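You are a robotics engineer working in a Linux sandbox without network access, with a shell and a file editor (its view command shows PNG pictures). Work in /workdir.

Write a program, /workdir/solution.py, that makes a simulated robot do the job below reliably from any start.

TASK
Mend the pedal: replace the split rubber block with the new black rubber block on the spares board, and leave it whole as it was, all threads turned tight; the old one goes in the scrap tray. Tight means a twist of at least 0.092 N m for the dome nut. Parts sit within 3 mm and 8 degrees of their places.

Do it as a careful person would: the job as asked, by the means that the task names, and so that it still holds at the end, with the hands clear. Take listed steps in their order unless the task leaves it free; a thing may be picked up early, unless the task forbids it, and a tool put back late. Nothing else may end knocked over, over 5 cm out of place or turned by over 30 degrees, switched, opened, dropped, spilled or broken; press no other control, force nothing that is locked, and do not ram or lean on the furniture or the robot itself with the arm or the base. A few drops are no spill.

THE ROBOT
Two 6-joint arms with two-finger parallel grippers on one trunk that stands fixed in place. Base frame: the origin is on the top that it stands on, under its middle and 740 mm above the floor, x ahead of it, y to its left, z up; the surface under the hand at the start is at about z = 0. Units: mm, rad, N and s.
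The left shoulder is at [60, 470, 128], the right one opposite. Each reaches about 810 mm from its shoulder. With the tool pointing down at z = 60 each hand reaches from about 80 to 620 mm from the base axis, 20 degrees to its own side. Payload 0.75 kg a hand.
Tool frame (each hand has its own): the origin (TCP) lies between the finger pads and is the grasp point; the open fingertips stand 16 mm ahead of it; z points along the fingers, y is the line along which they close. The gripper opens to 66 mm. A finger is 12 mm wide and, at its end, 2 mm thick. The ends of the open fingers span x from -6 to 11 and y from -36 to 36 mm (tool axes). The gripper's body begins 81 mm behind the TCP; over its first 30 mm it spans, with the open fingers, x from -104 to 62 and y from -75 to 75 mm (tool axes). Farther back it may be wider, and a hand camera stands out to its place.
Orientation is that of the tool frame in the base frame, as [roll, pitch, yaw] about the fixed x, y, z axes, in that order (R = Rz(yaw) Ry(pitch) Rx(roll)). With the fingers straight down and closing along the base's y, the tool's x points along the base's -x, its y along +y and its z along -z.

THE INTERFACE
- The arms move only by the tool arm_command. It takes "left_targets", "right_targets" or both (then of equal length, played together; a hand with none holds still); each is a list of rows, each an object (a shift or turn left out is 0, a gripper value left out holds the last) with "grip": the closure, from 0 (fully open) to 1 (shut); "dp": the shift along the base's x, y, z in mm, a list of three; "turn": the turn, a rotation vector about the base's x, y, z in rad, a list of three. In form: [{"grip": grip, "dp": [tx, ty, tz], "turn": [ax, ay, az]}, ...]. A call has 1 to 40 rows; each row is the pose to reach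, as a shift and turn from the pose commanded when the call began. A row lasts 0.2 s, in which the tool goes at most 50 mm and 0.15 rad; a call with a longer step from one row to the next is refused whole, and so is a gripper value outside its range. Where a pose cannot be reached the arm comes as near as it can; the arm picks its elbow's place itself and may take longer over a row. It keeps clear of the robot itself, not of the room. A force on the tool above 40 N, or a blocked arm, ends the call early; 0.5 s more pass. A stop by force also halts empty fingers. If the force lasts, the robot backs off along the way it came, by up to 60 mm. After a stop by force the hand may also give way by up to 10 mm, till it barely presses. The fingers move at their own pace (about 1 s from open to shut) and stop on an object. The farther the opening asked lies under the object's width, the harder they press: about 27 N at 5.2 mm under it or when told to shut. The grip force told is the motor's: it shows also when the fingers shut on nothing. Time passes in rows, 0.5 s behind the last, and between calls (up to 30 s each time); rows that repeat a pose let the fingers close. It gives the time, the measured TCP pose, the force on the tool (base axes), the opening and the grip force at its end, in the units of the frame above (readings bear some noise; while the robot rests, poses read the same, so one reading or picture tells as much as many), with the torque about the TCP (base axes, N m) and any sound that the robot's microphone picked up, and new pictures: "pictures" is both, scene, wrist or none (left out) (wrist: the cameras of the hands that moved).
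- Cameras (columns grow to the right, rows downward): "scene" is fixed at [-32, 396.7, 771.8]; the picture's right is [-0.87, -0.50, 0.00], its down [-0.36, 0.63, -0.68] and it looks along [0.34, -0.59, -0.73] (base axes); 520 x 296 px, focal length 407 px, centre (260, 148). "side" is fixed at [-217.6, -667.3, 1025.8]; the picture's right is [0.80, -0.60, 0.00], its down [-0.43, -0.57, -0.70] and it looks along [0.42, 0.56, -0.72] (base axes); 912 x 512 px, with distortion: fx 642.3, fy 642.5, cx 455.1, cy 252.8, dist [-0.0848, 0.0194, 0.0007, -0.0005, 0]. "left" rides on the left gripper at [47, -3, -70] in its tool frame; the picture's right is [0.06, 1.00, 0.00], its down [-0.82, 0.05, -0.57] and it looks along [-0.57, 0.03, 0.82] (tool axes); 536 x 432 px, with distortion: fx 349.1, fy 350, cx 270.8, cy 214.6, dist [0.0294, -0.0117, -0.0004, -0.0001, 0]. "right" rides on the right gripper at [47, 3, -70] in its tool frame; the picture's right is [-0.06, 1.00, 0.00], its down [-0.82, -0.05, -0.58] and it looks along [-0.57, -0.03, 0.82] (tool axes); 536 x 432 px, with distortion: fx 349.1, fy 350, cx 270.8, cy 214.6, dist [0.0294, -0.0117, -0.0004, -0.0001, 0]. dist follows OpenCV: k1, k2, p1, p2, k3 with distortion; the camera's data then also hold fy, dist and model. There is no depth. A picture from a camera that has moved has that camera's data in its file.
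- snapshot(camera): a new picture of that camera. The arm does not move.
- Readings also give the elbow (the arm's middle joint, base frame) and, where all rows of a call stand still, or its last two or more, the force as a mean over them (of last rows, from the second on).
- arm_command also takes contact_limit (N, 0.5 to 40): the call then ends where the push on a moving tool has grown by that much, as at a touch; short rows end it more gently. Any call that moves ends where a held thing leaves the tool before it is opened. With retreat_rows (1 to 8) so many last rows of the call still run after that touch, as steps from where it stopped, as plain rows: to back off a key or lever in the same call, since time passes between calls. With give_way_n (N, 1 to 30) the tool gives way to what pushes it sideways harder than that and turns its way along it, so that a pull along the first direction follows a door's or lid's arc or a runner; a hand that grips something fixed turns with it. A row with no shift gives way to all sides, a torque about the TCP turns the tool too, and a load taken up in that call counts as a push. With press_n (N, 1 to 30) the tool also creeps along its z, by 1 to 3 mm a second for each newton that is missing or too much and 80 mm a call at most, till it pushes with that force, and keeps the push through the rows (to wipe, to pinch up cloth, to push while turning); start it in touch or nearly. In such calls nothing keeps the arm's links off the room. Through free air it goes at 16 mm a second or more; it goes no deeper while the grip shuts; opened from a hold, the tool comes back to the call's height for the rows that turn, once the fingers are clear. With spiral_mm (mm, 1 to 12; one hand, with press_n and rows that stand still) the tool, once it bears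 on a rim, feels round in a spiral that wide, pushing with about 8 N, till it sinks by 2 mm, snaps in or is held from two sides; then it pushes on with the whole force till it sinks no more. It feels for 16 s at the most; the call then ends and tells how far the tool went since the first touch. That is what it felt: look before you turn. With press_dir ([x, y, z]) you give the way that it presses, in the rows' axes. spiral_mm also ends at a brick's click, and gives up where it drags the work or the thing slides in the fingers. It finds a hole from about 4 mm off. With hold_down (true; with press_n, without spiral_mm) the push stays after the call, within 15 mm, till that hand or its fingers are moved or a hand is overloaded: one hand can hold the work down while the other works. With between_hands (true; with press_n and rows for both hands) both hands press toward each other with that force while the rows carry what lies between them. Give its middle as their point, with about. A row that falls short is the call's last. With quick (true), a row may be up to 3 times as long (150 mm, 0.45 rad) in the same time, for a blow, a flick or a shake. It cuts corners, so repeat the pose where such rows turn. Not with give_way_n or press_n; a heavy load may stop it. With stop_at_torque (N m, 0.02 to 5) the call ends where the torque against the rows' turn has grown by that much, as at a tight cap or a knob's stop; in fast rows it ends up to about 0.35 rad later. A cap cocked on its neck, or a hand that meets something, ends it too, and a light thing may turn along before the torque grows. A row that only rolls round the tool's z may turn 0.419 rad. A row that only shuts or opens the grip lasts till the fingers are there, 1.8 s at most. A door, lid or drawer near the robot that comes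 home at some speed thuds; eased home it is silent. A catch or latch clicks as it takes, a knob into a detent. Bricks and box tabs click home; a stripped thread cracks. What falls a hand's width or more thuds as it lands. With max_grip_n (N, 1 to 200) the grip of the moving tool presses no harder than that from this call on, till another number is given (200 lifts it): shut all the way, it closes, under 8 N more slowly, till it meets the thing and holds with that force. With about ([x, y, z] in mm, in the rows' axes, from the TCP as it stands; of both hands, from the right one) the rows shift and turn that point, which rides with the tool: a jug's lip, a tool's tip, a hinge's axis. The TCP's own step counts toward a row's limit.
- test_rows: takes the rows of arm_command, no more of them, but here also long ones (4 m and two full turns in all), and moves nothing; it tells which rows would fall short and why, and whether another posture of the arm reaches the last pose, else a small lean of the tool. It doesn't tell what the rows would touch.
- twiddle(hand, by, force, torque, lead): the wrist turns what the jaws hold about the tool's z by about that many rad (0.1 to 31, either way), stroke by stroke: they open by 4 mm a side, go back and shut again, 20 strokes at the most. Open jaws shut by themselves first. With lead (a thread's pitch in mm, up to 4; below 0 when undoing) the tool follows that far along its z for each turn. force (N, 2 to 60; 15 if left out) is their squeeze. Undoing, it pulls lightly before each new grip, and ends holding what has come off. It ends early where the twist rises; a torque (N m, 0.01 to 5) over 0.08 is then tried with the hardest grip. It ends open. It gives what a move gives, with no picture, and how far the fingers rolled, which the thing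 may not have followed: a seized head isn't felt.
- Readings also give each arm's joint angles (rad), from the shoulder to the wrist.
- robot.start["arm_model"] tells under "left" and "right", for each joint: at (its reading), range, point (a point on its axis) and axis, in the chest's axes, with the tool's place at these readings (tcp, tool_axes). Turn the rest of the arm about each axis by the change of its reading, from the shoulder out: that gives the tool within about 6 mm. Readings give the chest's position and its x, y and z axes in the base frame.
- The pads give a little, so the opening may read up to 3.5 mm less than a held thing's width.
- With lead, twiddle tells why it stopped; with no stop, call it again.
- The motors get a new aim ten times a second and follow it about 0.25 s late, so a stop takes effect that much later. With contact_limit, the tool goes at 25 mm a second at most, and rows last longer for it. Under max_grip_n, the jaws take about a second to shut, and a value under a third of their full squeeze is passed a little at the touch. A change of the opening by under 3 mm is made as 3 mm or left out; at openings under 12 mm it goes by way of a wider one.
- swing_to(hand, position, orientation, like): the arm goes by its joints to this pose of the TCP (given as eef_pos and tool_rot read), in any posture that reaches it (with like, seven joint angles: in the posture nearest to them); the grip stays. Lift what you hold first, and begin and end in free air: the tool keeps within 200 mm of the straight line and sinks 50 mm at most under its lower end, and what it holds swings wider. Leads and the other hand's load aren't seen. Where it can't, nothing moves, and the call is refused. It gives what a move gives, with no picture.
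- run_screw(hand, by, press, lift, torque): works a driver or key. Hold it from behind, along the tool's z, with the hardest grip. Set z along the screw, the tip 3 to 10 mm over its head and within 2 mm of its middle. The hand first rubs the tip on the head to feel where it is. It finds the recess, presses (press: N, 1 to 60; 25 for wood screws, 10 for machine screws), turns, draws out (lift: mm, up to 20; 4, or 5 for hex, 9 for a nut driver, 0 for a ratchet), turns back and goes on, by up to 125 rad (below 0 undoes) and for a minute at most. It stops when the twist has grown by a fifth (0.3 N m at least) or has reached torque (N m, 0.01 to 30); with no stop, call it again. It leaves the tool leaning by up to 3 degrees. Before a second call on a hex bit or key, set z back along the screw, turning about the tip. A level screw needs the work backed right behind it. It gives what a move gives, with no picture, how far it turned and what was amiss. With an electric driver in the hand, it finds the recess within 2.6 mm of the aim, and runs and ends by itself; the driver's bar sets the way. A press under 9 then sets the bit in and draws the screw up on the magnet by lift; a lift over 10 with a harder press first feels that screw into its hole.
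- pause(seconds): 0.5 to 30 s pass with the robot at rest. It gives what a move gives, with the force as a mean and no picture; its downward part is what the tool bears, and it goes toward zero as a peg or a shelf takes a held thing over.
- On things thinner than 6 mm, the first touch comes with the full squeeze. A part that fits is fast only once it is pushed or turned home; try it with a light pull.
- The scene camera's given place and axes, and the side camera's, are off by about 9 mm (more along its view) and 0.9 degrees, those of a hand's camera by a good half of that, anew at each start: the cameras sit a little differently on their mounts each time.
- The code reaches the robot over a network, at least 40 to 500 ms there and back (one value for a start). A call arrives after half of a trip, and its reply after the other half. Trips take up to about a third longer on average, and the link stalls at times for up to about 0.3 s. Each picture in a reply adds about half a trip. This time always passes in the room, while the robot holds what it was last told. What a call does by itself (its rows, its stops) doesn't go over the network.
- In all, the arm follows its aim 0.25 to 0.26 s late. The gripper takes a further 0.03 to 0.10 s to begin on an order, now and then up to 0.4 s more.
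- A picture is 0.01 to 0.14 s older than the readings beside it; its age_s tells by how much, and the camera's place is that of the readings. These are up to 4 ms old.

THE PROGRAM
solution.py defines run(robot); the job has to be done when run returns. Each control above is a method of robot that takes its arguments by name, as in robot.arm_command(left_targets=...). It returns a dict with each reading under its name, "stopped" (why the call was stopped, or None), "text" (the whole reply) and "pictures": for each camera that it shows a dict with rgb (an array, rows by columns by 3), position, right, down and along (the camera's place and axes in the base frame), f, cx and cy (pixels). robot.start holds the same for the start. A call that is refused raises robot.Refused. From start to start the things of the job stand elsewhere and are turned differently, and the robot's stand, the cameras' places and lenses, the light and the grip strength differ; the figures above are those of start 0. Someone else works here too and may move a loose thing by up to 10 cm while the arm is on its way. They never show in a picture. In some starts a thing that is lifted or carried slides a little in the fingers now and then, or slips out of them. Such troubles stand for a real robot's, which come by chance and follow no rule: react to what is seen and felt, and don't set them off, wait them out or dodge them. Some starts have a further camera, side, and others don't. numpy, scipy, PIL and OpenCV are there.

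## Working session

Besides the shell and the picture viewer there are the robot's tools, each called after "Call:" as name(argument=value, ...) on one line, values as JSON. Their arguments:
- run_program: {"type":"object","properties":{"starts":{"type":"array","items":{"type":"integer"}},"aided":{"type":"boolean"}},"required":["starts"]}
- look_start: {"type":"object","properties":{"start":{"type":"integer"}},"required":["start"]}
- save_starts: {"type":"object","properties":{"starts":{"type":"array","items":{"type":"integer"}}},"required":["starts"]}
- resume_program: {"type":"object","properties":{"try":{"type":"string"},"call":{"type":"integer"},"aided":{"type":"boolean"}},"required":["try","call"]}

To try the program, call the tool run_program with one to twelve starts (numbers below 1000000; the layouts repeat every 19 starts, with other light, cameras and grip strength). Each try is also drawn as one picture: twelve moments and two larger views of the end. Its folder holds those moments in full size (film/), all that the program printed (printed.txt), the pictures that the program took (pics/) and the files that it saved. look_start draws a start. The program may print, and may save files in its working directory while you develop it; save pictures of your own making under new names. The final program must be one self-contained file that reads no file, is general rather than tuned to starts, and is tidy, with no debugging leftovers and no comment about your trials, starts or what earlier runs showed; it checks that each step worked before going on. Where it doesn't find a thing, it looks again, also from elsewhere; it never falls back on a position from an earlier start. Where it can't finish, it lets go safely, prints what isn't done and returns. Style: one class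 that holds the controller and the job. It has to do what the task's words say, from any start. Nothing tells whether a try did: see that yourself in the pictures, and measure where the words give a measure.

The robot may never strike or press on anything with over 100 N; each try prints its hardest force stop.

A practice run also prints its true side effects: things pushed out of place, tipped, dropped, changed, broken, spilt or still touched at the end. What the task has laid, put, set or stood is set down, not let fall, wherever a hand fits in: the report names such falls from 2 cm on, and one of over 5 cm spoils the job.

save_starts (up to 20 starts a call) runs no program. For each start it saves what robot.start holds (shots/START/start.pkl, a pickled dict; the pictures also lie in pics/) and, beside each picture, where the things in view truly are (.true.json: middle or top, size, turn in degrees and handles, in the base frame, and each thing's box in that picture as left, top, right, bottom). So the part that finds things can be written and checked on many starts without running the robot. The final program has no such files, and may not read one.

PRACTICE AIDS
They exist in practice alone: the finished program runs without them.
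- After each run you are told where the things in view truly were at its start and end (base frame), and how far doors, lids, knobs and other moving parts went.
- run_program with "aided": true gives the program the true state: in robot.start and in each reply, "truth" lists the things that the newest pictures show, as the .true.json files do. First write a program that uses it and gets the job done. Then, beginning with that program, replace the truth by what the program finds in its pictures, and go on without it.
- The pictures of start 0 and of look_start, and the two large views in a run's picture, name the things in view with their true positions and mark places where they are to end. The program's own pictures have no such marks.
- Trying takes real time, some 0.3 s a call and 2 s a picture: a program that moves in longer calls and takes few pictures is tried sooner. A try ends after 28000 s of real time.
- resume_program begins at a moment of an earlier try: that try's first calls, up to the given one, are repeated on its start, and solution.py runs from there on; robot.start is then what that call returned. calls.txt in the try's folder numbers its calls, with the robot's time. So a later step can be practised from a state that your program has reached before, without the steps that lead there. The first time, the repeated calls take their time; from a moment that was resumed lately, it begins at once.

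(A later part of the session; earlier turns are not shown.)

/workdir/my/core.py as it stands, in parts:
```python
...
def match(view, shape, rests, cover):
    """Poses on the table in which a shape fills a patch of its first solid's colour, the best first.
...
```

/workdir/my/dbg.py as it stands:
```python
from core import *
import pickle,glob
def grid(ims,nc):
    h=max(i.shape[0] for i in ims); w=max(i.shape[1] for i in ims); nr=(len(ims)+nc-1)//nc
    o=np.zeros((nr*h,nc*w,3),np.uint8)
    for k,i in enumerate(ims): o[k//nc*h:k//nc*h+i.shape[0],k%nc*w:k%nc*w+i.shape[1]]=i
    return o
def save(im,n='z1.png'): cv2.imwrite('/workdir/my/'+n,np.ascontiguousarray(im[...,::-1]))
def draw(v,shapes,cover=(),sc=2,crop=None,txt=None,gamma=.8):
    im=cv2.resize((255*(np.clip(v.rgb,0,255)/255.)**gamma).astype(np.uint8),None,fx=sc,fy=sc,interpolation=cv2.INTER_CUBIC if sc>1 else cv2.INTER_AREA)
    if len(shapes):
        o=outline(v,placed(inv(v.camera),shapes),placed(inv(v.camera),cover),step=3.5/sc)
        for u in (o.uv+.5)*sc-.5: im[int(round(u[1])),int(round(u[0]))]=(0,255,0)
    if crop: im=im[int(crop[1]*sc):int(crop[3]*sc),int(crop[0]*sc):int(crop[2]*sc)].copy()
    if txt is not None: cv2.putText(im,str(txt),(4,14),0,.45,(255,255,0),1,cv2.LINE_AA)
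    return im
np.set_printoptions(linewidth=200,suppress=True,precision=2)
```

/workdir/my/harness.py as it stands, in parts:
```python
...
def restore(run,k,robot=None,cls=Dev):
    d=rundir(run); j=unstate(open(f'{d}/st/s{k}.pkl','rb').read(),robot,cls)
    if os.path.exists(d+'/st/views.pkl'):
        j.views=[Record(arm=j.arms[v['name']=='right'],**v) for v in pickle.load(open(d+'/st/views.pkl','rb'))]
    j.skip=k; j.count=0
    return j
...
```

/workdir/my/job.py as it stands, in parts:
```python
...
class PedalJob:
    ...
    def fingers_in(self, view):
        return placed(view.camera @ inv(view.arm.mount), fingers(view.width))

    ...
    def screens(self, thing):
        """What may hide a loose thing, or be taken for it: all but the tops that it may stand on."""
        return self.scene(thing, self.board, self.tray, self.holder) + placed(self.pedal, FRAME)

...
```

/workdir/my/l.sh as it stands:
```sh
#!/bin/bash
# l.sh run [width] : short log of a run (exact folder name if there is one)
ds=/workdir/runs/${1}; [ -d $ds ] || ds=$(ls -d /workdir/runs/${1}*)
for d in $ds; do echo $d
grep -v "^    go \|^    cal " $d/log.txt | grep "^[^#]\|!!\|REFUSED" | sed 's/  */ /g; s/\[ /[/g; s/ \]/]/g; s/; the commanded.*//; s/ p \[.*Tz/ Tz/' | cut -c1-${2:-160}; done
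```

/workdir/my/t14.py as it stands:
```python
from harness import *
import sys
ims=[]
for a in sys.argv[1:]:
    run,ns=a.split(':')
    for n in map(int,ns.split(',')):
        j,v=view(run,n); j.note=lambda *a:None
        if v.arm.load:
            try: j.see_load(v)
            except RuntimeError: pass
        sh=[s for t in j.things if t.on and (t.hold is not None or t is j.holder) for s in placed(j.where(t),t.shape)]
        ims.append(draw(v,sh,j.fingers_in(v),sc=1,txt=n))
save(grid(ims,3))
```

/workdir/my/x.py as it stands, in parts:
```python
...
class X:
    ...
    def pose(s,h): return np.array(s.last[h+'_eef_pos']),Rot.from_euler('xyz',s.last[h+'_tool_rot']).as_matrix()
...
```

```bash
cd /workdir; python - <<'E'
import glob,re
for d in sorted(glob.glob('runs/028_*')+glob.glob('runs/023_*')):
    L=open(d+'/log.txt').read().split('\n'); step=0; o=[]
    for i,l in enumerate(L):
        if l.startswith('STEP'): step=int(l.split()[1])
        if l.strip().startswith('hover'): h=[float(x) for x in re.findall(r'-?\d+\.\d*',l)]; fresh=True
        if step>=7 and l.strip().startswith(('lower','felt')) and (fresh or 'felt' in l):
            x=[float(x) for x in re.findall(r'-?\d+\.\d*',l)]; fresh=False
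            o.append(f"{'  felt' if 'felt' in l else '|'+'BPNN'[min(step,10)-7]+f' h({h[0]:.1f},{h[1]:.1f})'} ({x[0]:.1f},{x[1]:.1f},{x[2]:.1f})")
    print(d[5:],' '.join(o))
E
my/l.sh 028_start27 150 | grep -v "^ fit.*nut\|^ undo\|^ do up" | grep -B7 -A3 "fell short\|is not where"| cut -c1-260; grep "out of reach" runs/028_start27/log.txt | cut -c1-420
```

```text
023_start11 
023_start16 |B h(-0.1,0.1) (0.9,-2.9,3.1) |P h(0.5,0.4) (0.1,-0.9,1.2) |N h(0.3,-0.3) (0.7,1.2,3.8) |N h(-0.1,-0.3) (-0.1,0.3,5.1)   felt (-0.2,0.3,4.9)
023_start2 |B h(0.5,-0.1) (-0.0,-0.4,5.7)   felt (0.7,0.5,6.1) |B h(1.7,-0.7) (0.7,2.5,1.2) |P h(-0.2,0.3) (-0.0,1.1,0.2)
023_start5 |B h(1.1,1.2) (1.1,-0.2,1.1) |P h(-0.1,0.2) (-0.2,-1.3,1.8) |P h(0.5,-0.3) (0.9,0.5,5.5)   felt (-1.6,-0.8,-6.5) |N h(0.0,-0.2) (-0.1,-0.2,5.0)   felt (-0.0,-0.2,4.9) |N h(-0.1,0.2) (-1.3,-2.6,7.7)   felt (-1.0,-0.6,4.0)
028_start27 |B h(0.4,1.3) (0.8,-1.1,3.3) |B h(2.0,1.2) (2.3,-0.3,3.8) |P h(0.2,0.6) (-0.9,-0.6,-0.3) |N h(-0.4,1.0) (0.9,0.2,6.2)   felt (0.8,0.2,6.0) |N h(-0.0,-0.4) (-0.1,0.1,4.9)   felt (-0.2,0.0,4.8) |N h(0.4,0.1) (-1.1,-0.5,3.5)
028_start29 |B h(0.3,-0.6) (-0.8,-0.4,-0.3) |B h(0.0,0.0) (0.1,-0.9,-2.1) |P h(-0.5,-0.4) (-0.7,0.1,-1.6) |N h(-0.5,0.0) (1.1,-1.0,6.7)   felt (1.2,-1.0,6.5) |N h(-0.1,-0.0) (-0.1,-0.6,4.1) |N h(-0.3,0.3) (-0.8,0.4,4.4)
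028_start30 |B h(-0.5,0.5) (0.3,-1.1,3.9) |B h(-0.1,-0.1) (0.0,-0.1,2.9) |P h(0.1,-0.5) (0.6,0.1,-0.2) |N h(0.5,1.2) (1.4,-0.7,4.2) |N h(0.4,1.0) (0.5,-1.1,4.6)   felt (0.4,-1.1,4.3)
028_start31 |B h(-0.2,1.0) (0.6,1.9,-1.6) |P h(0.4,0.4) (-0.7,0.0,3.7) |N h(0.2,1.8) (1.4,-1.7,7.7)   felt (1.3,-2.3,7.6) |N h(0.5,-0.5) (-0.4,0.4,2.8) |N h(-0.3,-0.3) (-0.4,0.9,3.2)
028_start36 |P h(-1.0,-0.3) (1.1,-1.8,4.2)
028_start39 |B h(-0.3,-0.1) (0.2,-1.1,-4.8) |P h(0.3,0.3) (0.1,-0.7,-0.0) |N h(0.0,-0.1) (-1.6,-0.5,4.9)   felt (-1.6,-0.4,4.8) |N h(-0.3,0.9) (0.8,0.1,3.9)
028_start41 |B h(2.3,1.0) (1.1,-1.2,3.3) |P h(-0.5,0.2) (-0.3,-0.6,1.4) |N h(-0.6,0.2) (0.8,0.6,2.5) |N h(-0.9,-0.3) (-1.1,1.8,7.7)   felt (-1.3,1.6,7.7) |N h(0.3,-0.7) (0.4,-0.1,3.6)
028_start44 |B h(-0.6,-0.6) (0.1,-0.9,1.5) |P h(0.0,-0.7) (1.5,0.1,-4.2) |N h(0.1,-0.3) (0.3,0.3,3.4) |N h(-0.5,-0.6) (0.1,0.8,4.9)   felt (0.0,0.3,5.2)
 misfits [2.18 2. 1.71 2.18 3.68 3.26 1.72 1.69 2.54 2.24 2.38 3.93 2.87 3.31 1.47 2.47] [2.66 -2.33 0.63 24.75 -36.76 -8.29]
 paler [-1.01 -0.8 -1.64 -1.07 -0.86 -0.99 -1.2 -0.67 -0.22 -1.48 -1.09 -1.37 -0.8]
STEP 1 find ['scrap tray'] after call 56 t 141.5
 match 0.88 0.89 [252.11 -169.9 0.] 1.0
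 fit scrap tray 0.49 243 0.93 [5.09 0.51 -3.49 -0.41 0.03 -2.44] 1.0
STEP 2 find ['new block'] after call 58 t 147.9
#63 arm r r17 t 169.6 Tz 0.01 w 65.9 g 0.1 q6 0.298 !! right hand out of reach, approached as far as the arm can: row 14 (row 14: the arm would meet t
 TROUBLE the right arm fell short
 match 0.65 1.05 [278.42 146.2 24.] 0.0
 fit new block 0.35 61 0.81 [2.79 0.11 0.16 0.02 -0.02 -2.42] 0.0
STEP 3 take_off ['first dome nut'] after call 74 t 194.3
--
 load 0.34 129 [0.11 0.03 -0.48 -0.11 0.65 0.26]
 hover [0.39 1.28 -0.33 0.64 -0.61 -0.42]
 lower [0.8 -1.11 3.31 -0.32 -0.12 0.11] [-0.2, 1.8, 5.3]
 OFF new block table [172.0, -45.0, 33.0] yaw 131.0 tilt 0 err [11.2 16.1 20.7]
 fit new block 0.28 118 1.0 [0.99 0.56 0.96 0.06 -0.05 2.08] -0.0
 grasp new block right [0. -0.87 0.] [-2.48 0. 24.67]
 fit new block 0.1 90 0.29 [-2.97 2.72 -0.1 -0. -0.01 -0.49] 0.0
 TROUBLE the new block is not where it was
 match 0.88 1.03 [174.74 -44.07 33.] 1.0
 fit new block 0.75 69 0.89 [0.23 0.96 -0.89 0.18 0.08 -1.94] 1.0
 grasp new block right [0. -0.2 0.] [-1.23 0. 24.08]
--
 fit new block 0.78 104 0.9 [-0.45 -0.82 -0.92 1.29 -0.12 0.5] 1.0
STEP 8 put_on ['end plate'] after call 339 t 673.9
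 match 0.66 0.85 [179.92 151.06 0.] 1.0
 fit end plate 0.16 163 0.72 [-2.26 -2.47 0.06 0. -0.02 -3.69] 1.0
 match 0.66 0.88 [179.72 155.59 0.] 1.0
 fit end plate 0.13 164 0.73 [-2.03 -2.57 -0.16 0.01 -0.01 -2.] 1.0
#368 arm r r18 t 747.8 Tz -0.01 w 65.9 g 0.2 q6 -0.148 !! right hand out of reach, approached as far as the arm can: row 15 (row 15: the arm would mee
 TROUBLE the right arm fell short
 match 0.79 0.61 [69.76 -406.08 0.] 1.0
 match 0.75 0.89 [70.4 -408.07 0.] 1.0
 match 0.56 1.03 [100.47 146.74 0.] 1.0
#63 arm r r17  t 169.6 p [115.2, -462.8, 156.7] F [1.8, -1.2, 2.2] Tz 0.01 w 65.9 g 0.1 q6 0.298 !! right hand out of reach, approached as far as the arm can: row 14 (row 14: the arm would meet the robot's body; short by 5.0 mm and 0.0 rad)
#368 arm r r18  t 747.8 p [106.7, -478.3, 140.3] F [1.3, -0.2, 1.6] Tz -0.01 w 65.9 g 0.2 q6 -0.148 !! right hand out of reach, approached as far as the arm can: row 15 (row 15: the arm would meet the robot's body; short by 11.0 mm and 0.017 rad)
```

```bash
cd /workdir/my; grep "snap\|TROUBLE\|STEP\|match\|fit " ../runs/028_start27/log.txt | sed -n '/STEP 2/,/STEP 3/p;/STEP 8/,/STEP 9/p' | sed 's/snapshot.*//; s/\[.*\]//' | tr '\n' ' ' | sed 's/  */ /g' | cut -c1-1500; cat > t22.py <<'E'
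from harness import *
j=restore('028_start27',2)
t=j.new
for x in j.views: 
    ms=match(x,t.shape,t.rests,j.fingers_in(x)+j.screens(t))
    print([(m.pose[:2,3].round(),round(float(m.overlap),2),round(float(m.share),2),round(m.pose[2,2])) for m in ms])
E
echo; python t22.py
```

```text
STEP 2 find after call 58 t 147.9 #61 TROUBLE the right arm fell short #72 #74 match 0.65 1.05 0.0 fit new block 0.35 61 0.81 0.0 STEP 3 take_off after call 74 t 194.3 STEP 8 put_on after call 339 t 673.9 #342 match 0.66 0.85 1.0 fit end plate 0.16 163 0.72 1.0 #345 #347 #349 #351 #355 #357 #359 #361 #364 match 0.66 0.88 1.0 fit end plate 0.13 164 0.73 1.0 #366 TROUBLE the right arm fell short #377 #379 match 0.79 0.61 1.0 #382 #384 #386 #388 #392 #394 #396 #398 #401 match 0.75 0.89 1.0 match 0.56 1.03 1.0 fit end plate 0.69 133 0.65 1.0 #405 fit end plate 0.62 186 0.62 1.0 #407 fit end plate 0.71 216 0.61 1.0 #412 fit end plate 0.64 259 0.59 1.0 #417 #422 #427 #433 fit end plate 0.65 197 0.61 1.0 STEP 9 fasten after call 433 t 854.0 

[(array([266., 160.]), 0.91, 0.67, 1)]
[(array([267., 162.]), 0.88, 1.07, 1)]
[]
[(array([ 157., -456.]), 0.89, 0.46, 0)]
[]
[(array([269., 179.]), 0.89, 1.07, 1), (array([272., 208.]), 0.72, 1.05, 0)]
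[(array([273., 179.]), 0.91, 1.07, 1), (array([ 19., 391.]), 0.62, 0.34, 1)]
[(array([269., 173.]), 0.88, 1.07, 1)]
[]
[(array([262., 174.]), 0.95, 1.04, 1)]
[(array([262., 172.]), 0.96, 1.03, 1), (array([262., 171.]), 0.91, 1.03, 1)]
[(array([291.,  48.]), 0.56, 0.59, 0)]
[]
[(array([260., 163.]), 0.96, 0.56, 1)]
[]
[(array([258., 171.]), 0.96, 1.04, 1)]
[(array([269., 178.]), 0.93, 0.82, 1), (array([268., 197.]), 0.84, 1.02, 0)]
[]
[]
[(array([261., 186.]), 0.96, 1.03, 1)]
[(array([265., 176.]), 0.96, 0.92, 1), (array([265., 176.]), 0.93, 0.93, 1)]
[]
[]
[]
```

```bash
cd /workdir/my; python t14.py 028_start27:61,72,74,342,364,401
```

```text
(no output)
```

View /workdir/my/z1.png

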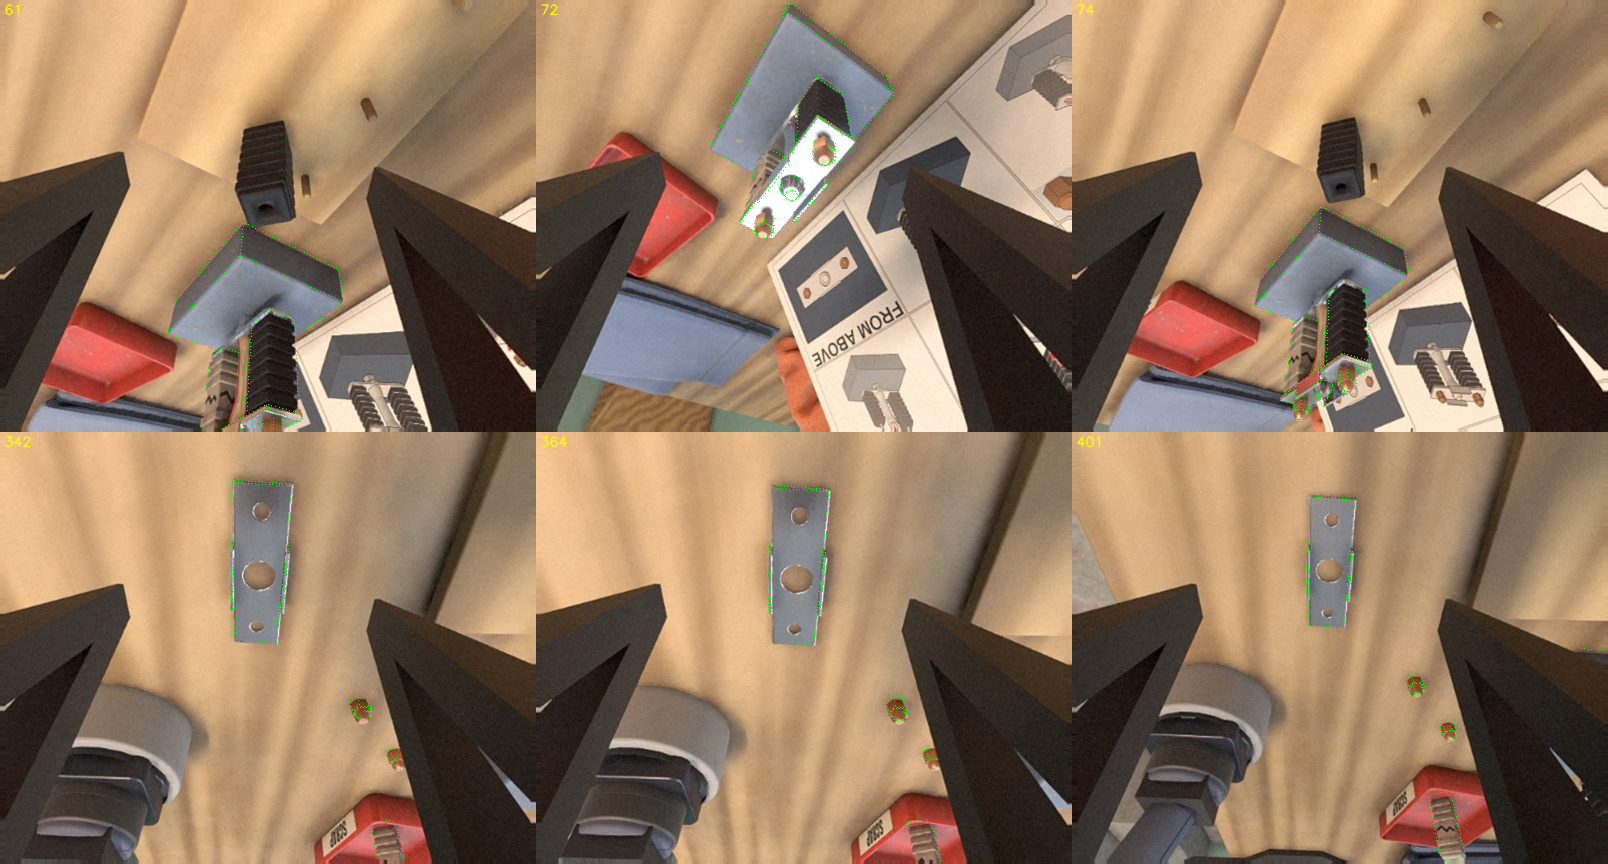

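```bash
cd /workdir/my; for s in 39 41 44 31; do grep "snap\|STEP\|grasp\|pedal\|hover" ../runs/028_start$s/log.txt | sed -n '/STEP 7/,/STEP 8/p' | sed 's/snapshot.*//; s/hover.*//; s/\(pedal [0-9. ]*\).*/\1/' | tr '\n' ' ' | sed 's/  */ /g' | cut -c1-300; echo; done; python t14.py 028_start36:262,272
```

```text
STEP 7 put_on ['new block'] after call 224 t 460.6 grasp new block left [ 0. -0. 0.] [ 0. 0. 24.2] #229 #232 #234 #241 pedal 0.75 122 #244 pedal 0.74 141 #250 pedal 0.54 257 STEP 8 put_on ['end plate'] after call 250 t 498.9 

STEP 7 put_on ['new block'] after call 237 t 480.2 grasp new block right [ 0. -0. 0.] [ 0. 0. 24.2] #241 #244 #249 #254 pedal 0.65 129 #259 pedal 0.56 159 #264 pedal 0.58 165 #269 pedal 0.55 156 #275 pedal 0.47 424 STEP 8 put_on ['end plate'] after call 275 t 523.9 

STEP 7 put_on ['new block'] after call 240 t 497.7 grasp new block left [ 0. -0. 0.] [ 0. 0. 24.2] #245 #248 #253 #261 pedal 0.67 135 #266 pedal 0.67 149 #271 pedal 0.67 151 #277 pedal 0.48 279 STEP 8 put_on ['end plate'] after call 277 t 547.0 

STEP 7 put_on ['new block'] after call 242 t 477.0 grasp new block right [ 0. -0.2 0. ] [-1.23 0. 24.08] #246 #248 #253 #258 pedal 0.79 120 #263 pedal 0.82 92 #266 pedal 0.83 93 #271 pedal 0.83 97 #277 pedal 0.47 388 STEP 8 put_on ['end plate'] after call 277 t 521.9 
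```

```bash
cd /workdir/my; python t14.py 028_start36:262,272 028_start39:241,244 028_start31:258,271
```

```text
(no output)
```

View /workdir/my/z1.png

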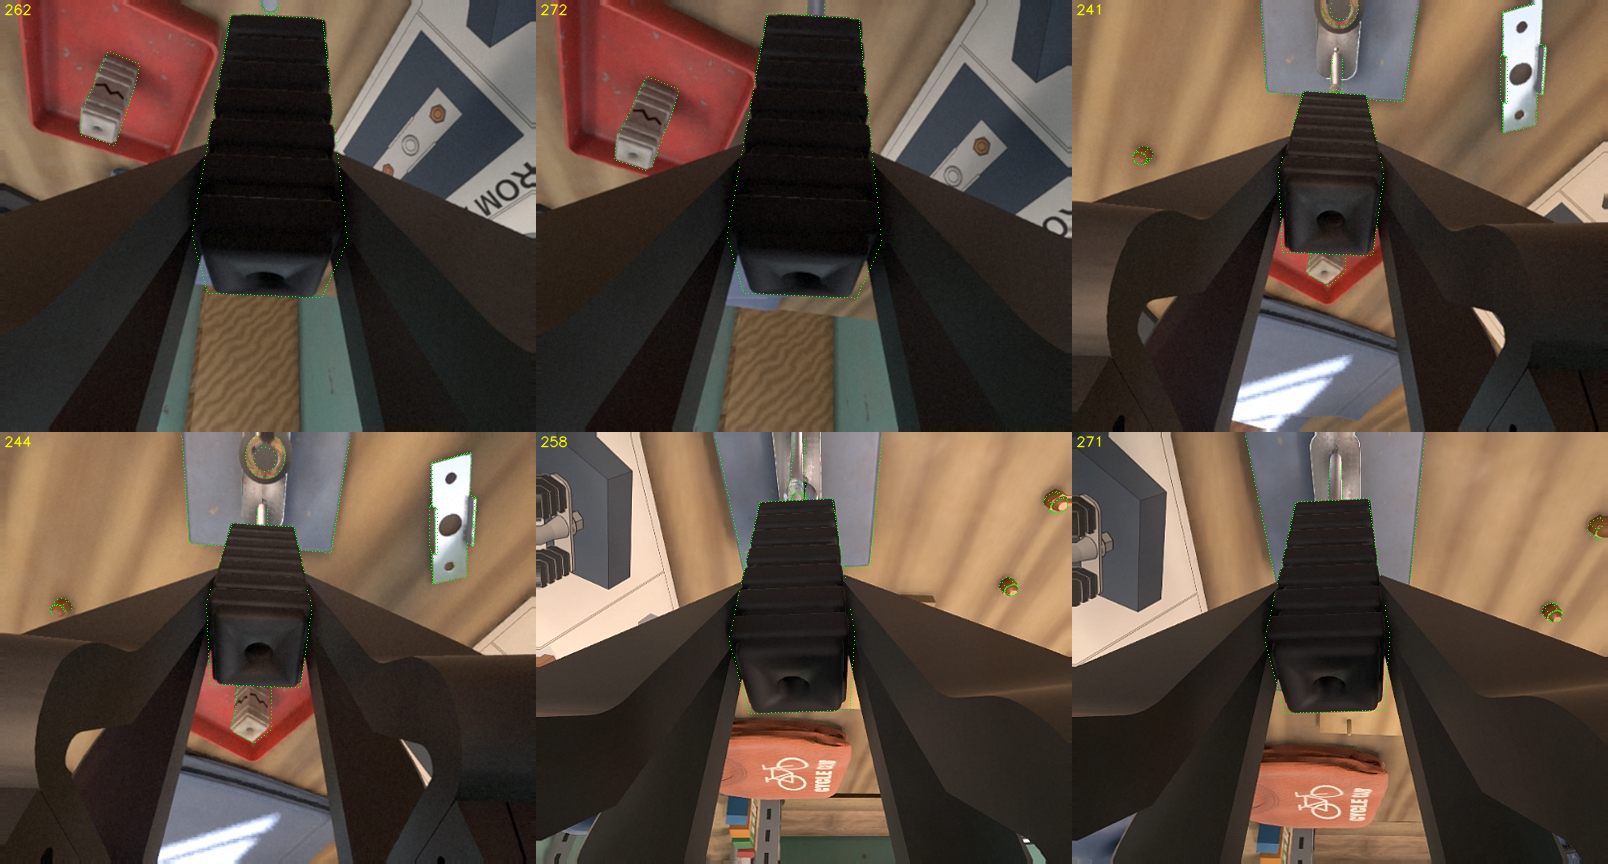

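```bash
cd /workdir; my/l.sh 028_start44 130 | sed -n '/STEP 10/,$p' | awk '/^ fit/{n++; if(n>3) next} !/^ fit/{n=0} {print}' | grep -v "do up\|twist\|^ pedal\|^ hover"| head -48;  grep -B4 "left the tool" runs/028_start44/log.txt runs/028_start36/log.txt runs/023_start2/log.txt | grep "#" | sed 's/.*log.txt.//' | cut -c1-100; my/l.sh 023_start16 130 | grep -B4 -A4 "not where"
```

```text
STEP 10 fasten ['first dome nut'] after call 406 t 743.9
 grasp first dome nut right [0. -0. 0.] [0. 0. 19.2]
 fit first dome nut 0.47 70 0.66 [-0.44 0.27 -0.18 0.04 -0.04 0.71] 1.0
 fit first dome nut 0.44 81 0.68 [0.24 0.2 -0.04 0.04 -0.02 -0.6] 1.0
 fit first dome nut 0.41 99 0.7 [-0.38 -0.35 0.19 0.01 0.02 -0.23] 1.0
 truth first dome nut arm [222.0, -24.0, 163.0] yaw -51.0 tilt 1 err [-2.3 0.8 -0.]
 load 0.37 60 [-0.33 -0.03 -0.1 -0.01 -0.64 0.]
 truth first dome nut arm [221.0, -26.0, 145.0] yaw -51.0 tilt 1 err [-2.6 0.9 -0.3]
 load 0.4 63 [0.48 -0.06 -0.74 -0.02 0.03 0.02]
 lower [0.07 0.78 4.91 0.52 -0.37 0.54] [0.1, 3.0, 12.1]
 felt [0.01 0.34 5.24 0.7 -0.39 0.25] [-0.6, -0.1, -1.8]
 fit first dome nut 0.53 79 0.44 [0.03 0.9 1.02 0.3 -0.07 0.64] 1.0
#479 arm r r28 {'stop_at_torque': 0.11} t 889.2 Tz -0.16 w 11.0 g 27.0 q6 -1.044 !! stopped in row 9 (right hand): the torque grew
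 fit first dome nut 0.46 80 0.49 [0.59 0.94 3.13 -0.43 -0.11 -2.14] 1.0
 undo 127.9745419740003 [-0.7, -1.8, -0.1] 11.0
 undo 128.808353124027 [1.3, 1.4, -3.1] 11.2
 undo 129.64140493494637 [0.8, -0.1, -2.8] 11.0
 undo 130.2 [0.3, 0.1, -7.3] 11.0
 undo 130.2 [0.1, 3.6, -4.1] 11.0
#535 arm r r7 t 980.6 Tz 0.01 w 0.0 g 20.6 q6 -2.862 !! stopped in row 4 (right hand): the held thing left the tool
 TROUBLE the right arm was stopped: stopped in row 4 (right hand): the held thing left the tool
#579 arm r r15 {'stop_at_torque': 0.11} t 1078.3 Tz -0.14 w 11.2 g 26.7 q6 -2.016 !! stopped in row 4 (right hand): the torque gre
 fit first dome nut 0.33 63 0.02 [0.79 0.26 -1.18 0.04 0.42 3.84] 1.0
 undo 126.81907986190204 [-1.1, -3.7, 0.1] 11.0
 undo 127.6515397108404 [-1.6, -5.2, 2.1] 11.0
 undo 128.48813678574228 [1.7, 1.9, -2.1] 11.0
 undo 129.31965497359076 [-0.5, -3.8, 2.0] 11.0
 undo 130.15183215285018 [2.7, 0.9, -0.1] 11.0
 undo 130.2 [-1.2, -2.9, 0.1] 11.0
#645 arm r r8 t 1187.2 Tz 0.02 w 0.0 g 20.2 q6 -2.85 !! stopped in row 6 (right hand): the held thing left the tool
 TROUBLE the right arm was stopped: stopped in row 6 (right hand): the held thing left the tool
#693 arm r r28 {'stop_at_torque': 0.11} t 1299.3 Tz -0.1 w 11.0 g 26.6 q6 2.171 !! stopped in row 26 (right hand): the torque grew
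 fit first dome nut 0.46 65 0.56 [0.22 0.64 -0.4 -0.13 0.07 0.94] 1.0
STEP 11 clear_off [] after call 709 t 1317.9
#533 arm r r1  t 975.4 p [220.9, -29.9, 154.6] F [0.0, 3.0, -0.2] Tz -0.03 w 11.0 g 26.7 q6 2.388 
#534 arm r r15  t 979.2 p [223.0, -31.1, 155.3] F [0.1, 3.6, -4.1] Tz -0.06 w 11.0 g 27.1 q6 -2.854 
#535 arm r r7  t 980.6 p [222.3, -32.9, 172.3] F [-0.9, -2.3, -2.1] Tz 0.01 w 0.0 g 20.6 q6 -2.862 !
#643 arm r r1  t 1181.8 p [221.6, -31.4, 151.6] F [1.2, 1.4, 5.6] Tz 0.0 w 11.0 g 26.6 q6 2.403 
#644 arm r r15  t 1185.5 p [222.0, -31.9, 152.1] F [-1.2, -2.9, 0.1] Tz 0.0 w 11.0 g 27.0 q6 -2.841 
#645 arm r r8  t 1187.2 p [222.1, -31.5, 170.2] F [-0.3, -0.8, -2.9] Tz 0.02 w 0.0 g 20.2 q6 -2.85 !
#238 snapshot {'camera': 'left'}
#239 arm l r1  t 468.6 p [282.7, 147.5, 70.4] F [1.2, -1.1, 0.3] Tz -0.02 w 22.4 g 32.6 q6 -1.082 
#240 arm l r5  t 470.2 p [282.6, 148.1, 95.1] F [0.4, 0.3, -3.1] Tz 0.06 w 22.4 g 33.3 q6 -1.023 
#241 arm l r20  t 473.3 p [292.1, 127.2, 231.1] F [-0.6, 0.2, 0.2] Tz 0.0 w 0.0 g 25.0 q6 -0.812 !! 
#182 arm r r1  t 415.1 p [356.4, 8.1, 145.6] F [-1.1, 0.4, -1.0] Tz -0.02 w 22.0 g 0.2 q6 2.412 
#183 arm r r1  t 416.6 p [355.6, 8.1, 145.8] F [0.2, 2.5, 1.0] Tz -0.03 w 11.0 g 32.7 q6 2.412 
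#184 arm r r15  t 419.0 p [345.4, 11.5, 147.3] F [0.4, 1.8, 0.1] Tz 0.01 w 0.0 g 24.6 q6 0.55 !! sto
#443 snapshot {'camera': 'right'}
#444 arm r r1  t 903.1 p [98.3, -134.8, 14.3] F [0.1, 1.5, -0.4] Tz -0.05 w 28.1 g 33.2 q6 -0.084 
#445 arm r r5  t 904.9 p [97.9, -137.5, 37.6] F [-0.2, -0.2, -3.3] Tz 0.0 w 28.1 g 33.0 q6 -0.086 
#446 arm r r24  t 906.7 p [98.3, -137.7, 117.9] F [-0.3, -0.4, -2.3] Tz -0.01 w 0.0 g 25.4 q6 -0.086
STEP 8 put_on ['end plate'] after call 261 t 616.0
 grasp end plate left [0. -0. 0.] [0. 0. 19.2]
 OFF end plate table [-7.0, 266.0, 6.0] yaw -84.0 tilt 0 err [-86.7 7.2 1.3]
 track end plate 0.01 189 0.0 [3.2 0. -0.05 0. 0. -1.36]
 TROUBLE the end plate is not where it was
 match 0.81 0.99 [5.6 268.35 0.] 1.0
 track end plate 0.59 166 0.84 [0.46 0.11 -0.3 0.07 0.03 -1.34]
 grasp end plate left [0. -0. 0.] [0. 0. 19.2]
 track end plate 0.65 184 0.88 [-1.01 1.4 -0.01 0.19 0. 0.09]
```

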